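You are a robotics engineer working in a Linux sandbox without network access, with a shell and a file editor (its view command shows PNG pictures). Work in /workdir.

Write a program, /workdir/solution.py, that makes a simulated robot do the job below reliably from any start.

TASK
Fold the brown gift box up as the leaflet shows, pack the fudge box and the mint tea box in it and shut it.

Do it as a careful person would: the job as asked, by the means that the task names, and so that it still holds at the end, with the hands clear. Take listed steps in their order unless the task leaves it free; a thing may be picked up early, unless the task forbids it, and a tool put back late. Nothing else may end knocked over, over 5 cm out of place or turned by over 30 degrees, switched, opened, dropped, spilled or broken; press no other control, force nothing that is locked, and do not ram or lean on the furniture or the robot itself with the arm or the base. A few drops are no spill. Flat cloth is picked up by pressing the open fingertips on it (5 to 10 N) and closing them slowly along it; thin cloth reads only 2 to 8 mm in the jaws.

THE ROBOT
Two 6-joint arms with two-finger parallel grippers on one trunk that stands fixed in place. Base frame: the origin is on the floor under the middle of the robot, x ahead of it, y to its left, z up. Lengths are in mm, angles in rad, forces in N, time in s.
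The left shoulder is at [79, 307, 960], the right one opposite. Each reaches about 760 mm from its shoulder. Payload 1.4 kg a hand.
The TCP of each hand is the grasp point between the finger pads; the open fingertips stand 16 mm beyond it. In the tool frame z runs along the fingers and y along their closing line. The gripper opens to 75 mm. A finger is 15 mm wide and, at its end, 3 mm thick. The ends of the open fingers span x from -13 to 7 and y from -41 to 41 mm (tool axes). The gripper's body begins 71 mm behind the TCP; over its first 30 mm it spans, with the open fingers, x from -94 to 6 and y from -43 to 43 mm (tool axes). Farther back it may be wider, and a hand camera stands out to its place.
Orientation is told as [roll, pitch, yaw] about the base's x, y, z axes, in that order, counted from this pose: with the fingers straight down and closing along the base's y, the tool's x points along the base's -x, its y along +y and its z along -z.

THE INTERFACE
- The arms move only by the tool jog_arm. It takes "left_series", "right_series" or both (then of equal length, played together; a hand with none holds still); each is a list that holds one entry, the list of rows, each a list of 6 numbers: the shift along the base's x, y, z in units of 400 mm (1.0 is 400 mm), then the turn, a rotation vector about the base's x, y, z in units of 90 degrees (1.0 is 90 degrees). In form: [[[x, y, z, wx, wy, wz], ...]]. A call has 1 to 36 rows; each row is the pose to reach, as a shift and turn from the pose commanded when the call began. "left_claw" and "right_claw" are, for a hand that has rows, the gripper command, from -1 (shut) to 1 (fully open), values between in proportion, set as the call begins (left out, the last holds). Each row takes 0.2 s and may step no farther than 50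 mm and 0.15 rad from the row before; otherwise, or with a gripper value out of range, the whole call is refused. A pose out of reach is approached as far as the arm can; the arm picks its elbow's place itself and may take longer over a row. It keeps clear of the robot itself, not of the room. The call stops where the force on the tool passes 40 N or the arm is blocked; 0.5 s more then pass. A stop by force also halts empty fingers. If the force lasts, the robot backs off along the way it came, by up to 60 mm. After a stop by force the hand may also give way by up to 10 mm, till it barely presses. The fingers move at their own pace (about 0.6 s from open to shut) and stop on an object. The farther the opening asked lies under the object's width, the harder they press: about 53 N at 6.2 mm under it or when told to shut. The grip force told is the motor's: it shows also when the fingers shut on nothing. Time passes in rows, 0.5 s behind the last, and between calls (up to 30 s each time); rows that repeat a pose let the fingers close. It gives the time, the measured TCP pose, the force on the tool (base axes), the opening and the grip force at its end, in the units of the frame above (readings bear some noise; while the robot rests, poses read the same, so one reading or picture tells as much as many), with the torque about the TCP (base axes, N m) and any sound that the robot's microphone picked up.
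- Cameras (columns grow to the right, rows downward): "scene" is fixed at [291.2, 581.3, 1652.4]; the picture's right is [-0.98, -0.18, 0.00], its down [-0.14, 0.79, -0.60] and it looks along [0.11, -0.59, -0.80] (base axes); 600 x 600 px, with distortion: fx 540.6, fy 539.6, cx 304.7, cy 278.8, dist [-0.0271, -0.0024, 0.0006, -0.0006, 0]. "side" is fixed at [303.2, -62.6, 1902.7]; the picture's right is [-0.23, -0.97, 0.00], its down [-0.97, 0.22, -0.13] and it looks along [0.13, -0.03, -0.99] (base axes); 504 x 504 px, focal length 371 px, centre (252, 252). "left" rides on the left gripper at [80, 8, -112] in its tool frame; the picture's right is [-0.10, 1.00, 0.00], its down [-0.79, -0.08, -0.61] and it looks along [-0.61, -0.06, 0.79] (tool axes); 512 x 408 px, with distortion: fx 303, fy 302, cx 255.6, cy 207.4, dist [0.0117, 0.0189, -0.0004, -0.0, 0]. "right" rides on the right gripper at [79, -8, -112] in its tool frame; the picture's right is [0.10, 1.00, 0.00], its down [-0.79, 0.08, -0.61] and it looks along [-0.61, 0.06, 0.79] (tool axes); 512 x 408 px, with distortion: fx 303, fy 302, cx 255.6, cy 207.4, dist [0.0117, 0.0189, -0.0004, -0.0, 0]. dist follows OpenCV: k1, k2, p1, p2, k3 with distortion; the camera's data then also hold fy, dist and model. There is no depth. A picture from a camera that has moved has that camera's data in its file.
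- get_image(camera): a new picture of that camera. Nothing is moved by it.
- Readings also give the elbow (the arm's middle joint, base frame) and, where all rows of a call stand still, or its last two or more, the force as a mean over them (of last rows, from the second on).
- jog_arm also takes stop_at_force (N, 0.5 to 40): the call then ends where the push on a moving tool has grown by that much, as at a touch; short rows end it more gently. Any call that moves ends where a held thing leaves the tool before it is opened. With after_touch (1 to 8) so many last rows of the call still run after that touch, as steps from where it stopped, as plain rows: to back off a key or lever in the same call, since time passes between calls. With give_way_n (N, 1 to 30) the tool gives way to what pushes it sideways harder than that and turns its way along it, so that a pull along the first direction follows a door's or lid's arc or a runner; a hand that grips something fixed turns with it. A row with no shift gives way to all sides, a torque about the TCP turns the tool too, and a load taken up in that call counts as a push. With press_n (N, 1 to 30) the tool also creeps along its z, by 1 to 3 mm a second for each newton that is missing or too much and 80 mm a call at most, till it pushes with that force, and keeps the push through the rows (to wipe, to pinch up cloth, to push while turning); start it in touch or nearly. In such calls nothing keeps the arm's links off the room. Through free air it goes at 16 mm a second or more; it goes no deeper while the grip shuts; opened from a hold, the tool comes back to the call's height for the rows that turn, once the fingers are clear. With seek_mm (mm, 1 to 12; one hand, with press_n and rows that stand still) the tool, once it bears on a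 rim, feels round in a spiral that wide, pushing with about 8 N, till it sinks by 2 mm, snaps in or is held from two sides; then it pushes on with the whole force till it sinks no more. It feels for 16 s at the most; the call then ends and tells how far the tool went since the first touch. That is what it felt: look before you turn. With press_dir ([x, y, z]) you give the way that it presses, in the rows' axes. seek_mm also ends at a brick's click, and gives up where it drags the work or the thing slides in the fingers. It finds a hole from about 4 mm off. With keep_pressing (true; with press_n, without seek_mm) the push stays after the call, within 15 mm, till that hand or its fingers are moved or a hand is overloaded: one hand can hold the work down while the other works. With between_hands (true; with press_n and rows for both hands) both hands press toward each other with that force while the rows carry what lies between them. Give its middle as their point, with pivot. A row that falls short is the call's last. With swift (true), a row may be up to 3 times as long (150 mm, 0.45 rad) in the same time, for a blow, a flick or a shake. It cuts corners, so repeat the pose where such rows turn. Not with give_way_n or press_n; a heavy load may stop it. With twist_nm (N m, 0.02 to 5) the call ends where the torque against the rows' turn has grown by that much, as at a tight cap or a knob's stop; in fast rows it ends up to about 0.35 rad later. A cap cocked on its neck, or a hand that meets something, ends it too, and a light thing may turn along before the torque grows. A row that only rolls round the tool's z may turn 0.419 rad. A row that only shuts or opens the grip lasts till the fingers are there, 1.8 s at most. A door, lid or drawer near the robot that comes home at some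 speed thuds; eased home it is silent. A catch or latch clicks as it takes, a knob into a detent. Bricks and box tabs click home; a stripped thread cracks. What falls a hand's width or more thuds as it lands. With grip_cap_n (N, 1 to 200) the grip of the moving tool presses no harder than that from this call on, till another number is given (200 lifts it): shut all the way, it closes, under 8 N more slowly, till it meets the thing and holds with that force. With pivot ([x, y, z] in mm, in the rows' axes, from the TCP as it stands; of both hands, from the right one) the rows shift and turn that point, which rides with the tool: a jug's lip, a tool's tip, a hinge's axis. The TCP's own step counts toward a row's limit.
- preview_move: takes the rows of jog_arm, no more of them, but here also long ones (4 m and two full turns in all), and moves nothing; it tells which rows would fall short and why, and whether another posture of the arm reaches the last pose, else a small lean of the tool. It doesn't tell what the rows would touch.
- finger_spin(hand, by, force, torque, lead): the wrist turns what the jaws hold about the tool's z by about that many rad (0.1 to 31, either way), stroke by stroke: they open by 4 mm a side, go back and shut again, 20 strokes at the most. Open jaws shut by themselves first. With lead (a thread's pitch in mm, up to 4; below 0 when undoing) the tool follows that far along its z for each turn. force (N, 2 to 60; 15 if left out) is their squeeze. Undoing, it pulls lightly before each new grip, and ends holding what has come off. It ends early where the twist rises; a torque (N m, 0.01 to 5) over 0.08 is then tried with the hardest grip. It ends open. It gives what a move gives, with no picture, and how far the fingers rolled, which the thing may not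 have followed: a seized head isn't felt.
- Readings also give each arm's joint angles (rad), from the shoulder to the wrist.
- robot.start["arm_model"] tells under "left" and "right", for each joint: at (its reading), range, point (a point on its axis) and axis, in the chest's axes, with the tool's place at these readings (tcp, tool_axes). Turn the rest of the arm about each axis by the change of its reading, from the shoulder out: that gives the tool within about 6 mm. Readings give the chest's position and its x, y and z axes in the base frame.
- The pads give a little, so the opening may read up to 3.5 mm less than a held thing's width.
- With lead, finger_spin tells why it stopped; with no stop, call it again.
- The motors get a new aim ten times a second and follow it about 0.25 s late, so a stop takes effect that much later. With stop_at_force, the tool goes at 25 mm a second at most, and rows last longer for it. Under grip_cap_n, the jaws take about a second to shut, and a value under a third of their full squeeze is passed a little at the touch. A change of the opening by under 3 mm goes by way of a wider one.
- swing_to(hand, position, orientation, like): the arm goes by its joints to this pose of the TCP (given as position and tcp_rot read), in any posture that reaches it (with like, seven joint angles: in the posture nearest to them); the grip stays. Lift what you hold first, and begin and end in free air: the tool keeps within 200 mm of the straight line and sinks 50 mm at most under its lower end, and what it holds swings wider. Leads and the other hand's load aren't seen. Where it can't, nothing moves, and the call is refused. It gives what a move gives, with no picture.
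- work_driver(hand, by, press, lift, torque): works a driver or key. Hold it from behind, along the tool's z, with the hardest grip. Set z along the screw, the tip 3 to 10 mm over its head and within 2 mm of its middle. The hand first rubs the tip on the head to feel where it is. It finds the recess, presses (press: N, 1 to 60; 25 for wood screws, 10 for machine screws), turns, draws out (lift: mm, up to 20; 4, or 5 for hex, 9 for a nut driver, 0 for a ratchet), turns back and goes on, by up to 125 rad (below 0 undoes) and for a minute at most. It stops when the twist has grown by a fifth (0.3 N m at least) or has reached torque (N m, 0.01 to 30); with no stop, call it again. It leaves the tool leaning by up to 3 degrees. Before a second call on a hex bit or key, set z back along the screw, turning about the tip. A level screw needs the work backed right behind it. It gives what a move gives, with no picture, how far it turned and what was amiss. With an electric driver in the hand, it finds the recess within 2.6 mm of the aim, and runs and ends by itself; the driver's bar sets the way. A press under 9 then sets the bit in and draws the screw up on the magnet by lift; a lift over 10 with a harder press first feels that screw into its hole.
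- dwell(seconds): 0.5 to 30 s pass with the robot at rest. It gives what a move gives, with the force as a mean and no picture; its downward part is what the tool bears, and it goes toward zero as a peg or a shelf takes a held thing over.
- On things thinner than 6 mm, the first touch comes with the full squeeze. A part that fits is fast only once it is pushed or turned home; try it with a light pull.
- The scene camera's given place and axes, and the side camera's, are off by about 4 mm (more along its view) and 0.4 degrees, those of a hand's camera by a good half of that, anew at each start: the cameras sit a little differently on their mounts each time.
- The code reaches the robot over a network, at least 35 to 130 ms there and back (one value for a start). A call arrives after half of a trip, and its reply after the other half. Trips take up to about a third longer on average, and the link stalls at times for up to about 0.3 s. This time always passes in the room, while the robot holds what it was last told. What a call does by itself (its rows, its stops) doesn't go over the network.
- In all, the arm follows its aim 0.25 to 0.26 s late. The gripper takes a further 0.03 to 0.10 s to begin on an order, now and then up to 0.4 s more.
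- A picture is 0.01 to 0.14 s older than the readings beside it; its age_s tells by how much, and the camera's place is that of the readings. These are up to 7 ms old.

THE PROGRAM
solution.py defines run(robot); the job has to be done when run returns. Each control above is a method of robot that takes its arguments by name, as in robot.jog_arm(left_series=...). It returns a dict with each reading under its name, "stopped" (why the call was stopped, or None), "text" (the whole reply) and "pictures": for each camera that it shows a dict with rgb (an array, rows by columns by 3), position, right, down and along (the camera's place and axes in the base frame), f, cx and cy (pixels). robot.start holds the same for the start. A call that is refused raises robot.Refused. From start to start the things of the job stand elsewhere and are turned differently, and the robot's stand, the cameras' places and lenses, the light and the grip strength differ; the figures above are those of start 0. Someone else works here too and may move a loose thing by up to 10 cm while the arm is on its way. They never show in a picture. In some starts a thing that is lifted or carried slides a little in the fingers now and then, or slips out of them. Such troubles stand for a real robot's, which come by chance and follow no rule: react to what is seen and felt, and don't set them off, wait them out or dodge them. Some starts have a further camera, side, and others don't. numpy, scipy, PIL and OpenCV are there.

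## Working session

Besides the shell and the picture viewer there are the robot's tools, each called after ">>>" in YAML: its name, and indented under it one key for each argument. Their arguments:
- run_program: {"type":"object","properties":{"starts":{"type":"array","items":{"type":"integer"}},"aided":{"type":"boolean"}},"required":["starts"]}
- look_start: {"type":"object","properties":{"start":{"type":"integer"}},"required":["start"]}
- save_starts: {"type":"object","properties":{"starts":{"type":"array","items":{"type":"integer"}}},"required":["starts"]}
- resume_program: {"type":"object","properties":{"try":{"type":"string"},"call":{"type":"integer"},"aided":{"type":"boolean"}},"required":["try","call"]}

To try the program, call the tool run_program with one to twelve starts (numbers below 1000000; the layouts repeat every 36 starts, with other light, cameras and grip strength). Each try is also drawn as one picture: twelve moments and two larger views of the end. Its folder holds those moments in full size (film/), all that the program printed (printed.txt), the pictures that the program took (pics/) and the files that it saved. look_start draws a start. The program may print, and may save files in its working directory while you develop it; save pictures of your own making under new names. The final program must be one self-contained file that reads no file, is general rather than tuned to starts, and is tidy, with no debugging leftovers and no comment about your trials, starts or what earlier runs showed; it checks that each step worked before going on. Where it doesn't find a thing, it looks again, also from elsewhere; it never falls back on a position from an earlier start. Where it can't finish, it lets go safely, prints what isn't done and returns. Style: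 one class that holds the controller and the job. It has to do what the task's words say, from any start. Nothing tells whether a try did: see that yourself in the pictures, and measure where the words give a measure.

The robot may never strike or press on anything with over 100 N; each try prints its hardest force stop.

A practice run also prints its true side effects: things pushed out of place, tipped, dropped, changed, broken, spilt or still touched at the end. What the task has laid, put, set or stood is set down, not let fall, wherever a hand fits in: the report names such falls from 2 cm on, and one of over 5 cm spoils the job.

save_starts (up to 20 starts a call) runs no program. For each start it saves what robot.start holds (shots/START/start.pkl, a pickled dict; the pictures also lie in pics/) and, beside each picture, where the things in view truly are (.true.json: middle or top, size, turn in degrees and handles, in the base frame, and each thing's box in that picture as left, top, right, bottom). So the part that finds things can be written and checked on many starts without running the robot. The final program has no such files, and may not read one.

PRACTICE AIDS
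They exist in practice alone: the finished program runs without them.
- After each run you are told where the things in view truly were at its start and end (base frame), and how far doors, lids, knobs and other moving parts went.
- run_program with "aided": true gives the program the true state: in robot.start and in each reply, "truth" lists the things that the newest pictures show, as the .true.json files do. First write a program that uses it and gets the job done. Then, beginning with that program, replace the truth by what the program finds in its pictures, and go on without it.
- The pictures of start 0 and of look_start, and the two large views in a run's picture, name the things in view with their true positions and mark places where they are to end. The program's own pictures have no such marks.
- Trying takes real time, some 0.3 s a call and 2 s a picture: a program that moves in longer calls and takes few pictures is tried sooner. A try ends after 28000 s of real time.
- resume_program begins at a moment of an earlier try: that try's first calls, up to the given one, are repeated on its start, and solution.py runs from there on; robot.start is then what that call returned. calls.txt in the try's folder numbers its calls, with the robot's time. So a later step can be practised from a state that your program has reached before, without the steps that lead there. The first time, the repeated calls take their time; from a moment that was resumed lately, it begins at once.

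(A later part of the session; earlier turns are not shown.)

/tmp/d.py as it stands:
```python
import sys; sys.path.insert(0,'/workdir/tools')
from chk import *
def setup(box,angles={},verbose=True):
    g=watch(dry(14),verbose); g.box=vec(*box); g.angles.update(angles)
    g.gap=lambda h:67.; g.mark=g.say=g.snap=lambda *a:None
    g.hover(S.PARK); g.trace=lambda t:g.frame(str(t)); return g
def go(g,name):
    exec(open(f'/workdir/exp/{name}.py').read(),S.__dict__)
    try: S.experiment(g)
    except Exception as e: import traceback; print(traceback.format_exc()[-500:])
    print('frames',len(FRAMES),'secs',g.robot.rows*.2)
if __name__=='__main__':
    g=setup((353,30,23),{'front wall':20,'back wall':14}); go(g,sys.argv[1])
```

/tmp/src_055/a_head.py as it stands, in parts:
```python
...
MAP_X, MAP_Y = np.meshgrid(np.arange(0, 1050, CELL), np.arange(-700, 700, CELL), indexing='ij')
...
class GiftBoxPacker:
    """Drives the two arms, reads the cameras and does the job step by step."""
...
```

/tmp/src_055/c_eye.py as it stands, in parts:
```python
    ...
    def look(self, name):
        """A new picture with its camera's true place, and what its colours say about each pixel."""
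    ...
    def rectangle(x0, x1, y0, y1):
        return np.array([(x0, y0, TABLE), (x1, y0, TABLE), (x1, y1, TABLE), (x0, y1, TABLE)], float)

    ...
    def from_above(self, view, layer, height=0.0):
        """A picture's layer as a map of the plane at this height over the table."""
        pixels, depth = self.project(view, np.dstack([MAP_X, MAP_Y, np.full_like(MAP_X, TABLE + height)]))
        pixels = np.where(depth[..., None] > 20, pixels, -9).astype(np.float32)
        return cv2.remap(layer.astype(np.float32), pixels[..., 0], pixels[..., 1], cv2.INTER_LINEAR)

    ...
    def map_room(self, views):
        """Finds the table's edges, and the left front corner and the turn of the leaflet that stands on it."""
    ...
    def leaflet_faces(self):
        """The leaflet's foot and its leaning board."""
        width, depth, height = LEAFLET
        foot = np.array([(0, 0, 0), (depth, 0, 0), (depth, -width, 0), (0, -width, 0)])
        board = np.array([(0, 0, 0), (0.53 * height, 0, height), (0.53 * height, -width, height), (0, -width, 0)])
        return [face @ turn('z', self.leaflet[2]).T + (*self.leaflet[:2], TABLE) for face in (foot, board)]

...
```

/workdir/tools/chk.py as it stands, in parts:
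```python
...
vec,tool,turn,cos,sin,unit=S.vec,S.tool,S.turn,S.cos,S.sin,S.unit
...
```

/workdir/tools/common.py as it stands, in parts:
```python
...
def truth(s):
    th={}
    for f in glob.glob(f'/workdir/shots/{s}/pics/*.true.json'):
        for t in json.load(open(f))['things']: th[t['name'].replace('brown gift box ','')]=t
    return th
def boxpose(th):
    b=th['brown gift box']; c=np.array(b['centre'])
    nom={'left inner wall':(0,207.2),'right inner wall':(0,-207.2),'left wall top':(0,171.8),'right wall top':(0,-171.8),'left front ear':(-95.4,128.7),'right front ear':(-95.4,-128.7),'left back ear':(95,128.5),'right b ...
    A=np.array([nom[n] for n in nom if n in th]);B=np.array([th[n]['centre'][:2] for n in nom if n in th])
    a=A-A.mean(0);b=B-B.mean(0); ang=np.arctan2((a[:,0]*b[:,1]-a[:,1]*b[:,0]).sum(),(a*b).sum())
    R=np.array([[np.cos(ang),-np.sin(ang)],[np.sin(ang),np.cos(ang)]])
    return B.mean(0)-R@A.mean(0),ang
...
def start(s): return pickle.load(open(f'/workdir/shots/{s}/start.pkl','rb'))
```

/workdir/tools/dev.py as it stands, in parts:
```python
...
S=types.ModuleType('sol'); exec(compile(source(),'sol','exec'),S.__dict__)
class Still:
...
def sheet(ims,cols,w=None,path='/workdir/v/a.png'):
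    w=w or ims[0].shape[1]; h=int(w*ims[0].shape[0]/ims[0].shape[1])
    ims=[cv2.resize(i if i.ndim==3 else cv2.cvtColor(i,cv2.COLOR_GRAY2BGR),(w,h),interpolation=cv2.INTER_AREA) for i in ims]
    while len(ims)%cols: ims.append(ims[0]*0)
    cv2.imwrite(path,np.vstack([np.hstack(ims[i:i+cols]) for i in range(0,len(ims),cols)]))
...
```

```bash
cd /workdir && cat tools/chk.py tools/common.py; cat /tmp/d3.py; cat /tmp/it.py; python3 /tmp/it.py; cat tools/show.py; nproc; free -g
```

```text
"""offline clearance checks and drawings"""
from dev import *
from scipy.spatial import cKDTree, ConvexHull
vec,tool,turn,cos,sin,unit=S.vec,S.tool,S.turn,S.cos,S.sin,S.unit
def hullpts(P,d=4):
    H=ConvexHull(P,qhull_options='QJ'); out=[]
    for t in H.simplices:
        a,b,c=P[t]; n=int(max(np.linalg.norm(b-a),np.linalg.norm(c-a),np.linalg.norm(c-b))/d)+1
        i,j=np.meshgrid(np.arange(n+1),np.arange(n+1)); m=i+j<=n
        out.append(a+np.outer(i[m]/n,b-a)+np.outer(j[m]/n,c-a))
    return np.unique(np.round(np.vstack(out)/2)*2,axis=0)
F=S.FINGER
FS=[np.r_[F*(1,0,1),F][[0,1,2,k,6,7,8,9,k+7,13]] for k in (2,)]+[np.array([(x,y*t,z) for x,t,z in ((7,12,-40),(-42,12,-40),(-66,17,-57),(-94,22,-66),(-94,22,-87),(7,22,-87)) for y in (0,1)],float)]
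FS[0]=np.array([(x,y*t,z) for x,t,z in ((7,3,0),(-8,3,0),(-42,12,-40),(7,12,-40)) for y in (0,1)],float)
FP=np.vstack([hullpts(f) for f in FS]); BODY=np.array([(x,y,z) for x in (-94,6) for y in (-43,43) for z in (-87,-112)],float); BP=hullpts(BODY,6)
def parts(g,hand,q,gap):
    tip,axes,_=g.true_pose(hand,q); _,_,axis,point=g.chain(hand,q); W=lambda P:tip+P@axes.T
    out={}
    for s,n in ((1,'f+'),(-1,'f-')):
        P=FP*(1,s,1)+(0,s*gap/2,0); far=P[:,2]<-14
        out[n]=(W(P[far]),0); out['tip'+n[1]]=(W(P[~far]),0)
    out['body']=(W(BP),0)
    wrist,cam=W(vec(-44,0,-125)),W(vec(80,0,-128))
    elbow=point[2]+55*unit(np.cross(point[3]-point[2],axis[2])*np.sign(axis[2]@np.cross(point[2]-point[1],point[3]-point[2])))
    for n,a,b,r in (('upper',point[1],point[2],42),('fore',elbow,point[3],36),('j4',point[3],point[4],36),('wrist',point[4],W(vec(-44,0,-140)),33),('stalk',wrist,cam,5),('cam',cam,cam,16),('j5',point[4]-40*axis[4],point[4]+42*axis[4],35)):
        out[n]=(np.linspace(a,b,12),r)
    return out
def polypts(P,d=3):
    n=np.cross(P[1]-P[0],P[2]-P[0]); e1=unit(P[1]-P[0]); e2=unit(np.cross(n,e1)); Q=np.c_[(P-P[0])@e1,(P-P[0])@e2].astype(np.float32)
    G=np.array([(x,y) for x in np.arange(Q[:,0].min(),Q[:,0].max(),d) for y in np.arange(Q[:,1].min(),Q[:,1].max(),d) if cv2.pointPolygonTest(Q,(float(x),float(y)),False)>=0]).reshape(-1,2)
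    return np.vstack([P[0]+np.outer(G[:,0],e1)+np.outer(G[:,1],e2),np.linspace(P,np.roll(P,-1,0),40).reshape(-1,3)])
def sh(n): return ''.join(w[0].upper() if w in S.HANDS else w[:2] for w in n.split())
LOC={}
def panelpts(g,angles):
    out={}
    for (n,pn),P in zip(S.PANELS.items(),g.panels(angles=angles)):
        O=np.c_[np.array(pn[3],float),np.zeros(len(P))]
        if n not in LOC: LOC[n]=polypts(O)
        A=np.linalg.lstsq(np.c_[O[:,:2],np.ones(len(O))],P,rcond=None)[0]
        out[n]=np.c_[LOC[n][:,:2],np.ones(len(LOC[n]))]@A
    return out
def trunk(X): return np.linalg.norm(np.clip(np.c_[X[:,0]-150,np.abs(X[:,2]-825)-15,np.abs(X[:,1])-450],0,None),axis=1).min()
FRAMES=[]
def check(g,tag,poses,angles=None,lim=6,qs=None,draw=True):
    """poses: hand -> (pose, gap)"""
    msg=[];P={};Q={}
    for h,(pose,gap) in poses.items():
        q=qs[h] if qs else g.posture(h,*pose[:2])
        if q is None: msg.append(f'{h} UNREACHABLE'); continue
        L=g.arms[h].limits; m=np.degrees(np.minimum(q-L[:,0],L[:,1]-q)); msg.append(f'{h[0]} j{m.argmin()+1}:{m.min():.0f}')
        P[h]=parts(g,h,q,gap); Q[h]=(q,gap)
    pp={n:cKDTree(x) for n,x in panelpts(g,angles).items()}
    for h,ps in P.items():
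        for n,(X,r) in ps.items():
            z=X[:,2].min()-r-740
            if z<lim and not (n[:3]=='tip' and z>-2.5): msg.append(f'{h[0]}.{n}/table {z:.0f}')
            for pn,T in pp.items():
                d=T.query(X,distance_upper_bound=r+lim+2)[0].min()-r-1.5
                if d<lim: msg.append(f'{h[0]}.{n}/{sh(pn)} {d:.0f}')
            d=trunk(X)-r
            if d<30 and n not in('upper',): msg.append(f'{h[0]}.{n}/trunk {d:.0f}')
    if len(P)==2:
        best=min((cKDTree(X).query(Y)[0].min()-r-s,n,m) for n,(X,r) in P['left'].items() for m,(Y,s) in P['right'].items())
        if best[0]<50: msg.append(f'ARMS {best[1]}/{best[2]} {best[0]:.0f}')
    print(tag,'|',', '.join(msg))
    if draw: FRAMES.append((tag,g.box.copy(),g.panels(angles=angles),P))
def render(frames=None,views=((-60,25),),w=400,cols=4,span=620,path='/workdir/v/a.png'):
    ims=[]
    for tag,box,polys,P in frames or FRAMES:
        for az,el in views:
            d=turn('z',box[2]+az)@vec(cos(el),0,-sin(el)); r=unit(np.cross(d,(0,0,1))); up=np.cross(r,d); c=vec(box[0],box[1],830); k=w/span
            pr=lambda X:np.c_[(X-c)@r*k+w/2,w*.4-(X-c)@up*k]
            im=np.full((int(w*.75),w,3),235,np.uint8); items=[]
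            for p in polys: items.append(((p.mean(0)-c)@d+(300 if p[:,2].max()<745 else 0),'p',p,None))
            for h,ps in P.items():
                for n,(X,rad) in ps.items():
                    if n in('upper',): continue
                    items.append(((X.mean(0)-c)@d,'s',X,(rad,(160,90,60) if h=='left' else (60,60,170))))
            for _,t,X,e in sorted(items,key=lambda x:-x[0]):
                ov=im.copy()
                if t=='p': q=pr(X).astype(np.int32); cv2.fillPoly(ov,[q],(120,170,210)); col=(40,70,110)
                else:
                    q=pr(X); col=e[1]
                    if e[0]: q=(q[:,None]+e[0]*k*np.c_[np.cos(np.arange(0,6.3,.4)),np.sin(np.arange(0,6.3,.4))]).reshape(-1,2)
                    q=cv2.convexHull(q.astype(np.int32)); cv2.fillPoly(ov,[q],tuple(x+60 for x in col))
                im=cv2.addWeighted(im,.35,ov,.65,0); cv2.polylines(im,[q],True,col,1,cv2.LINE_AA)
            cv2.putText(im,tag,(4,14),0,.45,(0,0,0)); ims.append(im)
    sheet(ims,cols,path=path)

def watch(g,verbose=True,panels=True):
    """checks every call of a dry run: joint margins, trunk, other arm (aimed and commanded poses), panels"""
    play=g.play; gaps={h:g.gap(h) for h in S.HANDS}; g.calls=0; g.warn=[]
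    def cmd(h,q,push): return q+push@g.true_pose(h,q)[2][:3]/S.STIFFNESS
    def thin(ps): return {n:(X if r else X[::4],r) for n,(X,r) in ps.items()}
    def p2(paths,gp=None,**o):
        gaps.update(gp or {}); n=len(next(iter(paths.values()))); worst={}; hit={}
        pp={k:cKDTree(x) for k,x in panelpts(g,None).items()} if panels else {}
        def note(k,d,w):
            if d<worst.get(k,(1e9,))[0]: worst[k]=(d,w)
        for i in sorted({*range(0,n,2),n-1}):
            st={h:paths[h][i] if h in paths else (g.arms[h].aim,g.arms[h].push) for h in S.HANDS}
            for kind in ('aim','cmd'):
                if kind=='cmd' and not any(np.any(p) for _,p in st.values()): continue
                Q={h:q if kind=='aim' else cmd(h,q,p) for h,(q,p) in st.items()}; P={h:thin(parts(g,h,Q[h],gaps[h])) for h in Q}
                for h in paths:
                    L=g.arms[h].limits; m=np.degrees(np.minimum(Q[h]-L[:,0],L[:,1]-Q[h])); note('joint',m.min(),f'{h[0]}{m.argmin()+1}')
                    for nm,(X,r) in P[h].items():
                        if nm!='upper': note('trunk',trunk(X)-r,f'{h[0]}.{nm}/{kind}')
                        if kind=='aim':
                            if nm[:3]!='tip': note('table',X[:,2].min()-r-740,f'{h[0]}.{nm}')
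                            for pn,T in pp.items():
                                d=T.query(X,distance_upper_bound=r+8)[0].min()-r-1.5
                                if d<3 and nm[:3]!='tip': hit[f'{h[0]}.{nm}/{sh(pn)}']=1
                A={h:(np.vstack([X for X,r in P[h].values()]),np.concatenate([[r]*len(X) for X,r in P[h].values()]),sum([[k]*len(X) for k,(X,r) in P[h].items()],[])) for h in P}
                from scipy.spatial.distance import cdist
                D=cdist(A['left'][0],A['right'][0])-A['left'][1][:,None]-A['right'][1]; a,b=np.unravel_index(D.argmin(),D.shape); note('arms',D[a,b],f"{A['left'][2][a]}/{A['right'][2][b]}/{kind}")
        play(paths,gp,**o); g.calls+=1
        lim=dict(joint=8,trunk=32,table=4,arms=30); msg=[f'{k} {d:.0f} {w}' for k,(d,w) in worst.items() if d<lim[k]]+list(hit)
        if msg:
            fr=sys._getframe(1); names=[]
            while fr and len(names)<3:
                if fr.f_code.co_name not in('move','swing','<module>'): names.append(fr.f_code.co_name)
                fr=fr.f_back
            g.warn.append(msg)
            if verbose: print(f'call {g.calls}','<'.join(names[:2]),':',', '.join(msg))
    g.play=p2; g.measure=lambda *a,**k:1.0
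    def frame(tag,angles=None): FRAMES.append((tag,g.box.copy(),g.panels(angles=angles),{h:parts(g,h,g.arms[h].aim,gaps[h]) for h in S.HANDS}))
    g.frame=frame; return g
def drawparts(g,v,im,hands=S.HANDS,k=1):
    for h in hands:
        for n,(X,r) in parts(g,h,g.joints(h),g.gap(h)).items():
            q,d=g.project(v,X)
            if d.min()<30: continue
            if r: q=(q[:,None]+(r*v.focal[0]/d)[:,None,None]*np.c_[np.cos(np.arange(0,6.3,.3)),np.sin(np.arange(0,6.3,.3))]).reshape(-1,2)
            cv2.polylines(im,[cv2.convexHull((q*k).astype(np.int32))],True,(0,255,255),1,cv2.LINE_AA)
    return im

from scipy.spatial.distance import cdist
def cloud(g,h,pose,gap,cmd=False,q=None):
    q=g.posture(h,*pose[:2]) if q is None else q
    if q is None: return None
    if cmd: q=q+pose[2]@g.true_pose(h,q)[2][:3]/S.STIFFNESS
    L=g.arms[h].limits; ps={n:(X if r else X[::6],r) for n,(X,r) in parts(g,h,q,gap).items() if n!='upper'}
    return types.SimpleNamespace(q=q,X=np.vstack([X for X,r in ps.values()]),r=np.concatenate([[r]*len(X) for X,r in ps.values()]),n=np.array(sum([[k]*len(X) for k,(X,r) in ps.items()],[])),margin=np.degrees(np.minimum(q-L[:,0],L[:,1]-q)).min())
def apart(a,b): return (cdist(a.X,b.X)-a.r[:,None]-b.r).min()
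def ctrunk(a): return (np.linalg.norm(np.clip(np.c_[a.X[:,0]-150,np.abs(a.X[:,2]-825)-15,np.abs(a.X[:,1])-450],0,None),axis=1)-a.r).min()
def ctable(a): m=~np.char.startswith(a.n,'tip'); return (a.X[m,2]-a.r[m]).min()-740
def cpanel(a,T,skiptip=False):
    m=~np.char.startswith(a.n,'tip') if skiptip else slice(None); return (T.query(a.X[m])[0]-a.r[m]).min()-1.5
import json,pickle,glob,cv2,numpy as np
def truth(s):
    th={}
    for f in glob.glob(f'/workdir/shots/{s}/pics/*.true.json'):
        for t in json.load(open(f))['things']: th[t['name'].replace('brown gift box ','')]=t
    return th
def boxpose(th):
    b=th['brown gift box']; c=np.array(b['centre'])
    nom={'left inner wall':(0,207.2),'right inner wall':(0,-207.2),'left wall top':(0,171.8),'right wall top':(0,-171.8),'left front ear':(-95.4,128.7),'right front ear':(-95.4,-128.7),'left back ear':(95,128.5),'right back ear':(95,-128.5),'lid':(191.3,0),'left outer wall':(0,136),'right outer wall':(0,-136),'brown gift box':(0,0),'left lid wing':(192.3,116.4),'right lid wing':(192.3,-116.4)}
    A=np.array([nom[n] for n in nom if n in th]);B=np.array([th[n]['centre'][:2] for n in nom if n in th])
    a=A-A.mean(0);b=B-B.mean(0); ang=np.arctan2((a[:,0]*b[:,1]-a[:,1]*b[:,0]).sum(),(a*b).sum())
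    R=np.array([[np.cos(ang),-np.sin(ang)],[np.sin(ang),np.cos(ang)]])
    return B.mean(0)-R@A.mean(0),ang
def project(cam,P):
    d=P-np.array(cam['position']); z=d@np.array(cam['along']); x=d@np.array(cam['right'])/z; y=d@np.array(cam['down'])/z
    k=cam.get('dist')
    if k is not None:
        r2=x*x+y*y; g=1+k[0]*r2+k[1]*r2*r2+k[4]*r2**3
        x,y=x*g+2*k[2]*x*y+k[3]*(r2+2*x*x), y*g+k[2]*(r2+2*y*y)+2*k[3]*x*y
    return np.stack([cam['f']*x+cam['cx'],cam.get('fy',cam['f'])*y+cam['cy']],-1)
def start(s): return pickle.load(open(f'/workdir/shots/{s}/start.pkl','rb'))
import sys; sys.path.insert(0,'/tmp')
from d import *
S.Dev=types.SimpleNamespace()
def restore(run,mark,verbose=True):
    st=pickle.loads(pickle.load(open(rundir(run)+'/log.pkl','rb'))['marks'][mark][1])
    g=dry(14); rd=g.reading; g.__dict__.update(st); g.reading={**rd,**g.reading}; g=watch(g,verbose)
    g.mark=g.say=g.snap=lambda *a:None; g.trace=lambda t:g.frame(str(t)); g.renew_command=lambda:None
    return g
if __name__=='__main__':
    g=restore(sys.argv[2],sys.argv[3])
    T={'fudge box':vec(209,333,-4),'mint tea box':vec(247,-374,-35)}
    g.find_item=lambda n:g.items.update({n:T[n]}); g.look=lambda n:None; g.fit_item=lambda n,v,c,x,s:(x,1.); g.check_grip=lambda *a:None
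    g.robot.truth={n:dict(centre=0,yaw=0,tilt=0) for n in T}
    def li(h,n): g.move({h: g.at(h, (-10, 25, 135), tool(5, 10, -90))}); return np.zeros((2,3))
    g.look_inside=li
    go(g,sys.argv[1])
    if len(sys.argv)>4: render(views=((-70,20),),w=320,cols=4)
import sys; sys.path.insert(0,'/workdir/tools')
from chk import *
Ls=pickle.load(open('/workdir/tools/layouts.pkl','rb')); print(type(Ls), Ls[0])
for s in range(36):
    g=dry(s); th=truth(s); c,a=boxpose(th); out=f'{s:2d} B{np.r_[c,np.degrees(a)].round().astype(int)}'
    lf=th.get('box leaflet'); out+=f" lf{[int(x) for x in lf['centre'][:2]]},{lf['yaw']+90:.0f}" if lf else ' lf?'
    for n,h in (('fudge box','left'),('mint tea box','right')):
        t=th.get(n)
        if not t: out+=' ?'; continue
        x,y=t['centre'][:2]; al=(t['yaw']+90)%180-90; out+=f' | {n[0]}({x:.0f},{y:.0f},{al:.0f})'
        for lean in (30,0):
            r=[]
            for yaw in (al,al+180):
                cl=cloud(g,h,g.at(h,(0,0,5),tool(0,lean,0),box=(x,y,yaw)),75)
                r.append('-' if cl is None else f'{cl.margin:.0f}/{min(ctrunk(cl),99):.0f}')
            out+=f' {lean}:'+','.join(r)
    print(out)
<class 'list'> (0, None, (412, -100, 4), (576, 158, 102), (464, -472, 11))
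 0 B[412 -99   4] lf? | f(576,158,-78) 30:42/99,- 0:-,5/99 | m(464,-472,11) 30:66/99,- 0:35/99,-
 1 B[330 -16  12] lf[639, -415],-5 | f(536,290,-54) 30:63/99,- 0:27/99,- | m(236,-504,-81) 30:22/26,- 0:50/62,-
 2 B[289  25   4] lf? | f(356,313,-23) 30:27/67,- 0:58/99,- | m(397,-330,-53) 30:43/99,- 0:53/99,-
 3 B[298 146 -15] lf[673, -223],0 | f(479,410,-79) 30:16/99,24/99 0:30/99,37/99 | m(450,-286,29) 30:50/99,- 0:44/99,-
 4 B[419  49  10] lf? | f(559,324,-49) 30:59/99,- 0:17/99,- | m(538,-272,-41) 30:66/99,- 0:25/99,-
 5 B[458 -34 -27] lf? | f(693,220,-70) 30:-,- 0:-,- | m(481,-359,46) 30:62/99,- 0:40/99,-
 6 B[432   9  -1] lf? | f(459,365,72) 30:51/99,- 0:45/99,7/99 | m(497,-298,76) 30:36/99,4/99 0:40/99,19/99
 7 B[376  72  20] lf? | f(448,362,-26) 30:53/99,- 0:44/99,- | m(463,-243,-78) 30:24/99,15/99 0:38/99,30/99
 8 B[397  16   9] lf? | f(410,416,5) 30:42/99,- 0:47/99,- | m(451,-321,7) 30:48/99,- 0:43/99,-
 9 B[396  -5  14] lf? | f(533,368,-9) 30:74/99,- 0:21/99,- | m(417,-338,-21) 30:40/99,- 0:49/99,-
10 B[263  18 -16] lf? | f(330,394,41) 30:23/63,- 0:55/99,- | m(400,-264,-23) 30:38/99,- 0:52/99,-
11 B[383  59  -9] lf? | f(417,340,-6) 30:40/99,- 0:49/99,- | m(465,-266,-53) 30:57/99,- 0:44/99,-
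12 B[292 -34   5] lf? | f(377,242,-47) 30:35/99,- 0:55/99,- | m(356,-399,58) 30:32/99,2/99 0:49/99,23/99
13 B[350  22   5] lf? | f(472,282,70) 30:40/99,- 0:44/99,16/99 | m(417,-381,-62) 30:50/99,- 0:50/99,-
14 B[305 -44  15] lf? | f(209,333,-4) 30:-,- 0:22/17,- | m(247,-374,-35) 30:3/-16,- 0:34/30,-
15 B[342 152  -8] lf? | f(334,500,58) 30:36/97,- 0:52/99,- | m(452,-168,-66) 30:26/99,14/99 0:39/99,29/99
16 B[409  46  24] lf? | f(410,310,-37) 30:43/99,- 0:51/99,- | m(272,-233,82) 30:22/57,- 0:34/63,13/50
17 B[312 -80  -2] lf? | f(323,254,-54) 30:25/79,- 0:48/99,- | m(261,-462,-34) 30:15/-15,- 0:48/39,-
18 B[ 426 -138   29] lf? | f(584,173,-66) 30:50/99,- 0:-,- | m(397,-504,44) 30:36/99,3/99 0:48/99,20/99
19 B[413 -69   4] lf? | f(620,135,-9) 30:54/99,- 0:-,- | m(481,-456,67) 30:23/99,17/99 0:36/99,31/99
20 B[262 -31  17] lf? | f(450,238,-35) 30:51/99,- 0:43/99,- | m(267,-459,-67) 30:19/44,- 0:48/65,-
21 B[328  11 -16] lf? | f(410,326,-30) 30:42/99,- 0:51/99,- | m(344,-316,88) 30:15/99,17/99 0:36/99,38/99
22 B[447 117  12] lf? | f(509,391,36) 30:69/99,- 0:29/99,- | m(273,-235,61) 30:15/42,- 0:37/69,-
23 B[462   1   0] lf? | f(680,230,-62) 30:-,- 0:-,- | m(552,-319,64) 30:48/99,- 0:24/99,9/99
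24 B[344 164   5] lf? | f(515,403,-86) 30:11/99,31/99 0:25/99,35/99 | m(340,-227,-38) 30:33/69,- 0:52/99,-
25 B[458 -91  48] lf? | f(382,287,-5) 30:30/83,- 0:54/99,- | m(501,-371,71) 30:31/99,9/99 0:39/99,24/99
26 B[439  61  21] lf? | f(523,422,-35) 30:64/99,- 0:26/99,- | m(523,-371,75) 30:28/99,14/99 0:35/99,27/99
27 B[375 -49 -23] lf? | f(286,289,69) 30:26/64,- 0:33/79,21/47 | m(395,-459,-77) 30:53/99,- 0:49/99,-
28 B[356  68 -85] lf? | f(451,451,36) 30:56/99,- 0:38/99,- | m(250,-340,-45) 30:6/-10,- 0:31/39,-
29 B[352 -81  33] lf? | f(542,251,32) 30:68/99,- 0:21/99,- | m(304,-405,85) 30:-,35/91 0:19/94,43/90
30 B[356 -26  43] lf? | f(542,283,-53) 30:63/99,- 0:25/99,- | m(316,-291,-8) 30:15/18,- 0:48/77,-
31 B[380 -23  54] lf? | f(362,352,20) 30:27/71,- 0:56/99,- | m(338,-282,-31) 30:25/58,- 0:52/99,-
32 B[387 121  -5] lf? | f(636,338,76) 30:-,- 0:-,- | m(296,-254,6) 30:11/-3,- 0:44/58,-
33 B[278  63  10] lf[708, -265],0 | f(557,383,75) 30:47/99,- 0:19/99,8/99 | m(454,-134,13) 30:58/99,- 0:36/99,-
34 B[ 394 -129   32] lf? | f(284,217,22) 30:18/-6,- 0:41/52,- | m(414,-465,-43) 30:49/99,- 0:44/99,-
35 B[441  34  33] lf? | f(534,337,31) 30:74/99,- 0:23/99,- | m(523,-332,58) 30:53/99,- 0:32/99,5/99
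"""show.py RUN regex cols width [zoom] : logged pictures with the model drawn on"""
import sys,re; sys.path.insert(0,'/workdir/tools')
from chk import *
run=sys.argv[1]
if run=='last': run=sorted(glob.glob('/workdir/runs/*'))[-1].split('/')[-1]
L=loadlog(run); ims=[]; zoom=float(sys.argv[5]) if len(sys.argv)>5 else 1; ov=len(sys.argv)<7
E=[e for e in L['log'] if e[1]=='get_image']
for i,e in enumerate(E):
    if not re.search(sys.argv[2],f"{e[0]}_{e[2]['camera']}"): continue
    g,v=viewof(e); im=v.rgb[...,::-1].copy(); im=(255*(im/255.)**.8).astype(np.uint8); k=2
    im=cv2.resize(im,None,fx=k,fy=k,interpolation=cv2.INTER_CUBIC)
    nxt=next((x for x in E[i+1:] if x[0]>e[0] and not all(y[1]=='get_image' for y in L['log'] if e[0]<=y[0]<=x[0])),None)
    if ov:
        for P in g.panels(level=3):
            q,d=g.project(v,P)
            if d.min()>10: cv2.polylines(im,[np.round((q*k+(k-1)/2)*8).astype(np.int32)],True,(255,255,0),1,cv2.LINE_AA,3)
    H,W=im.shape[:2]
    c=(g.project(v,v.tip if v.name in S.HANDS else vec(g.box[0],g.box[1],780))[0]*k); w=W/zoom; h=w*.8
    x0=int(np.clip(c[0]-w/2,0,W-w)); y0=int(np.clip(c[1]-h/2,0,max(H-h,0))); im=im[y0:y0+int(h),x0:x0+int(w)]
    if v.name in S.HANDS: im=im[::-1,::-1]
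    im=cv2.resize(im,(800,640)); cv2.putText(im,f'{e[0]} {v.name}',(6,30),0,1,(255,255,0),2); ims.append(im)
sheet(ims,int(sys.argv[3]),int(sys.argv[4])); print(run,len(ims))
2
               total        used        free      shared  buff/cache   available
Mem:               3           0           3           0           0           3
Swap:              0           0           0
```

```bash
cd /workdir && cat tools/dev.py /tmp/d.py /tmp/d2.py; ls runs; ls /tmp/*.py
```

```text
"""offline helpers: load the class from src, fake robots"""
import sys,glob,pickle,types,numpy as np,cv2
sys.path.insert(0,'/workdir/tools')
from common import truth,boxpose,start
np.set_printoptions(suppress=True,precision=1,linewidth=200)
def source(): return ''.join(open(f).read() for f in sorted(glob.glob('/workdir/src/[a-y]_*.py')))
S=types.ModuleType('sol'); exec(compile(source(),'sol','exec'),S.__dict__)
class Still:
    def __init__(s,st): s.start=st
    def get_image(s,camera): return {'pictures':{camera:s.start['pictures'][camera]}}
def sheet(ims,cols,w=None,path='/workdir/v/a.png'):
    w=w or ims[0].shape[1]; h=int(w*ims[0].shape[0]/ims[0].shape[1])
    ims=[cv2.resize(i if i.ndim==3 else cv2.cvtColor(i,cv2.COLOR_GRAY2BGR),(w,h),interpolation=cv2.INTER_AREA) for i in ims]
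    while len(ims)%cols: ims.append(ims[0]*0)
    cv2.imwrite(path,np.vstack([np.hstack(ims[i:i+cols]) for i in range(0,len(ims),cols)]))
def cardim(v,rgb):
    im=rgb[...,::-1].astype(float)*.6; im[...,2]+=np.clip(v.card,0,1)*90; im[...,0]+=np.clip(-v.card,0,1)*90; im[~v.clear]+=(0,60,0)
    return im.clip(0,255).astype(np.uint8)
class Dry:
    """a robot that goes exactly where the program aims"""
    def __init__(s,st): s.start=st; s.job=None; s.rows=0
    def jog_arm(s,**kw):
        g=s.job; r=dict(g.reading); r['stopped']=None; r['text']=''; s.rows+=len(kw['left_series'][0])+2.5
        for h in S.HANDS:
            q=np.zeros(7); q[S.JOINTS]=g.arms[h].aim+g.arms[h].lag; r[h+'_joint angles']=q
            if h+'_claw' in kw: r[h+'_finger_gap']=(kw[h+'_claw']+1)*37.5
        return r
    def dwell(s,seconds): s.rows+=seconds*5; return s.job.reading
def dry(s=0):
    r=Dry(start(s)); g=S.GiftBoxPacker(r); r.job=g; return g
def rundir(p): return sorted(glob.glob(f'/workdir/runs/{p}*'))[0]
def loadlog(p):
    d=rundir(p); L=pickle.load(open(d+'/log.pkl','rb'))
    fs=sorted((f for f in glob.glob(d+'/pics/*.png') if '/000_' not in f),key=lambda f:int(f.split('/')[-1].split('_')[0]))
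    ent=[e for e in L['log'] if e[1]=='get_image']; fs=fs[len(fs)-len(ent):]
    for e,f in zip(ent,fs):
        assert e[2]['camera'] in f.split('/')[-1]; e[3]['file']=f
    return L
def withrgb(e):
    rep=dict(e[3]); n=e[2]['camera']; rep['pictures']={n:dict(rep['pictures'][n],rgb=cv2.imread(rep['file'])[...,::-1].copy())}; return rep
class Replay:
    def __init__(s,p):
        s.L=loadlog(p); s.i=0; s.start=start(int(rundir(p).split('start')[-1].split('_')[0])); s.rgb={}
    def __getattr__(s,name):
        def call(**kw):
            e=s.L['log'][s.i]; s.i+=1; assert e[1]==name,(e[1],name)
            if name!='get_image': return e[3]
            rep=withrgb(e); s.rgb[kw['camera']]=rep['pictures'][kw['camera']]['rgb']; return rep
        return call
def revive(state,rep=None):
    g=S.GiftBoxPacker.__new__(S.GiftBoxPacker); g.__dict__.update(pickle.loads(state))
    if rep: g.robot=types.SimpleNamespace(get_image=lambda camera:rep)
    return g
def viewof(e):
    rep=withrgb(e); g=revive(e[4],rep); v=g.look(e[2]['camera']); v.rgb=rep['pictures'][v.name]['rgb']; v.n=e[0]; return g,v
def overlay(g,v,polys,im=None,col=(255,255,0)):
    im=v.rgb[...,::-1].copy() if im is None else im
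    for P in polys:
        q,d=g.project(v,P)
        if d.min()>10: cv2.polylines(im,[np.round(q*8).astype(np.int32)],True,col,1,cv2.LINE_AA,3)
    return im
import sys; sys.path.insert(0,'/workdir/tools')
from chk import *
def setup(box,angles={},verbose=True):
    g=watch(dry(14),verbose); g.box=vec(*box); g.angles.update(angles)
    g.gap=lambda h:67.; g.mark=g.say=g.snap=lambda *a:None
    g.hover(S.PARK); g.trace=lambda t:g.frame(str(t)); return g
def go(g,name):
    exec(open(f'/workdir/exp/{name}.py').read(),S.__dict__)
    try: S.experiment(g)
    except Exception as e: import traceback; print(traceback.format_exc()[-500:])
    print('frames',len(FRAMES),'secs',g.robot.rows*.2)
if __name__=='__main__':
    g=setup((353,30,23),{'front wall':20,'back wall':14}); go(g,sys.argv[1])
import sys; sys.path.insert(0,'/tmp')
from d import *
S.Dev=types.SimpleNamespace()
g=setup((412,2,6),{'front wall':86,'back wall':88,'right back ear':90,'right front ear':90,'left back ear':90,'left front ear':90,'left inner wall':21}); go(g,sys.argv[1])
003_start0
004_start0
005_start0
005_start6
006_start0
007_start0
008_start0
009_start0
010_start0
011_start14
011_start28
011_start3
011_start5
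012_start14
013_start14
014_start14
015_start14
016_start14
017_start14
018_start14
019_start14
020_start14
021_start14
022_start14
023_start14
024_start14
025_start14
026_start14
027_start14
028_start14
029_start14
030_start14
031_start14
032_start14
033_start14
034_start14
035_start14
036_start14
037_start14
038_start14
039_start14
040_start14
041_start14
042_start14
043_start14
044_start14
045_start14
046_start14
047_start14
048_start14
049_start14
050_start14
051_start14
052_start14
053_start14
054_start14
055_start14
/tmp/a.py
/tmp/a1.py
/tmp/a2.py
/tmp/col.py
/tmp/d.py
/tmp/d1.py
/tmp/d2.py
/tmp/d3.py
/tmp/it.py
/tmp/it2.py
/tmp/it3.py
/tmp/m.py
/tmp/p.py
/tmp/r.py
/tmp/s.py
/tmp/s1.py
/tmp/s2.py
/tmp/s3.py
/tmp/s4.py
/tmp/s5.py
/tmp/sp.py
/tmp/t.py
```

```bash
cd /workdir && cat > /tmp/lay.py <<'E'
import sys; sys.path.insert(0,'/workdir/tools')
from chk import *
out={}; ims=[]
for s in range(36):
    st=start(s); g=S.GiftBoxPacker(Still(st)); th=truth(s); c,a=boxpose(th); g.box=np.r_[c,np.degrees(a)]
    views=[g.look(n) for n in st['pictures']]
    g.map_room(views)
    it={n:vec(*th[n]['centre'][:2],(th[n]['yaw']+90)%180-90) for n in S.ITEMS}
    out[s]=(g.box.copy(),g.table,g.leaflet.copy(),it)
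    print(s,g.box.round(),np.array(g.table),g.leaflet.round(),len(views))
    v=[v for v in views if v.name=='scene'][0]; rgb=st['pictures']['scene']['rgb']
    top=np.dstack([g.from_above(v,rgb[...,k]) for k in (2,1,0)]).astype(np.uint8)
    top=cv2.resize(top,None,fx=2,fy=2)
    px=lambda P:((P[:,1::-1]-(S.MAP_Y[0,0],0))/S.CELL*2).astype(np.int32)
    cv2.polylines(top,[px(g.rectangle(*g.table))],True,(0,255,0)); cv2.polylines(top,[px(g.leaflet_faces()[0])],True,(0,0,255))
    top=np.ascontiguousarray(top[::-1,::-1]); cv2.putText(top,str(s),(5,30),0,1,(255,255,0),2); ims.append(top)
pickle.dump(out,open('/workdir/tools/lay.pkl','wb')); sheet(ims,6,260)
E
python3 /tmp/lay.py
```

```text
0 [412. -99.   4.] [ 235.  930. -690.  500.] [ 711. -214.  -17.] 4
1 [330. -16.  12.] [ 160.  825. -645.  550.] [ 558. -200.   -4.] 4
2 [289.  25.   4.] [ 150.  825. -595.  595.] [ 597. -150.   -0.] 4
3 [298. 146. -15.] [ 140.  815. -520.  695.] [577. -10.  -0.] 4
4 [419.  49.  10.] [ 230.  925. -545.  650.] [ 672. -115.   -0.] 4
5 [458. -34. -27.] [ 280.  970. -645.  545.] [ 738. -205.   -4.] 4
6 [432.   9.  -1.] [ 235.  925. -590.  595.] [680. -95. -12.] 4
7 [376.  72.  20.] [ 225.  920. -550.  660.] [680. -78. -10.] 4
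8 [397.  16.   9.] [ 185.  880. -550.  645.] [663. -85.  -4.] 4
9 [396.  -5.  14.] [ 195.  885. -575.  635.] [ 638. -191.   -5.] 4
10 [263.  18. -16.] [ 100.  825. -545.  560.] [ 560. -121.    4.] 4
11 [383.  59.  -9.] [ 180.  875. -550.  640.] [665. -88. -10.] 4
12 [292. -34.   5.] [ 155.  825. -690.  495.] [ 579. -206.   -6.] 4
13 [350.  22.   5.] [ 195.  880. -595.  600.] [ 641. -175.    2.] 4
14 [305. -44.  15.] [ 145.  825. -595.  600.] [ 549. -141.   -6.] 4
15 [342. 152.  -8.] [ 160.  830. -495.  690.] [578. -41.  -5.] 4
16 [409.  46.  24.] [ 160.  835. -595.  590.] [ 573. -216.   -5.] 4
17 [312. -80.  -2.] [ 165.  830. -695.  500.] [ 615. -228.  -10.] 4
18 [ 426. -138.   29.] [ 180.  880. -700.  495.] [ 643. -260.   -4.] 4
19 [413. -69.   4.] [ 170.  880. -695.  505.] [ 647. -220.   -2.] 4
20 [262. -31.  17.] [ 100.  825. -645.  545.] [ 565. -180.  -12.] 4
21 [328.  11. -16.] [ 160.  830. -645.  555.] [ 579. -211.   -6.] 4
22 [447. 117.  12.] [ 175.  880. -475.  695.] [642. -45.  -2.] 4
23 [462.   1.  -0.] [ 235.  930. -545.  500.] [ 712. -105.   -0.] 4
24 [344. 164.   5.] [ 185.  880. -495.  695.] [627. -35.  -0.] 4
25 [458. -91.  48.] [ 230.  925. -655.  545.] [ 722. -185.   -0.] 4
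26 [439.  61.  21.] [ 235.  930. -590.  600.] [ 641. -165.    1.] 4
27 [375. -49. -23.] [ 155.  825. -695.  505.] [ 529. -277.    8.] 4
28 [356.  68. -85.] [ 160.  825. -495.  695.] [810. -18. -10.] 4
29 [352. -81.  33.] [ 180.  875. -645.  555.] [ 646. -171.  -14.] 4
30 [356. -26.  43.] [ 175.  875. -645.  560.] [ 633. -225.   -4.] 4
31 [380. -23.  54.] [ 170.  870. -540.  655.] [647. -50.  -0.] 4
32 [387. 121.  -5.] [ 180.  875. -545.  650.] [615. -70. -12.] 4
33 [278.  63.  10.] [ 170.  830. -545.  630.] [622. -65.  -0.] 4
34 [ 394. -129.   32.] [ 180.  870. -695.  495.] [ 625. -243.  -10.] 4
35 [441.  34.  33.] [ 280.  980. -605.  575.] [ 712. -190.   -0.] 4
```

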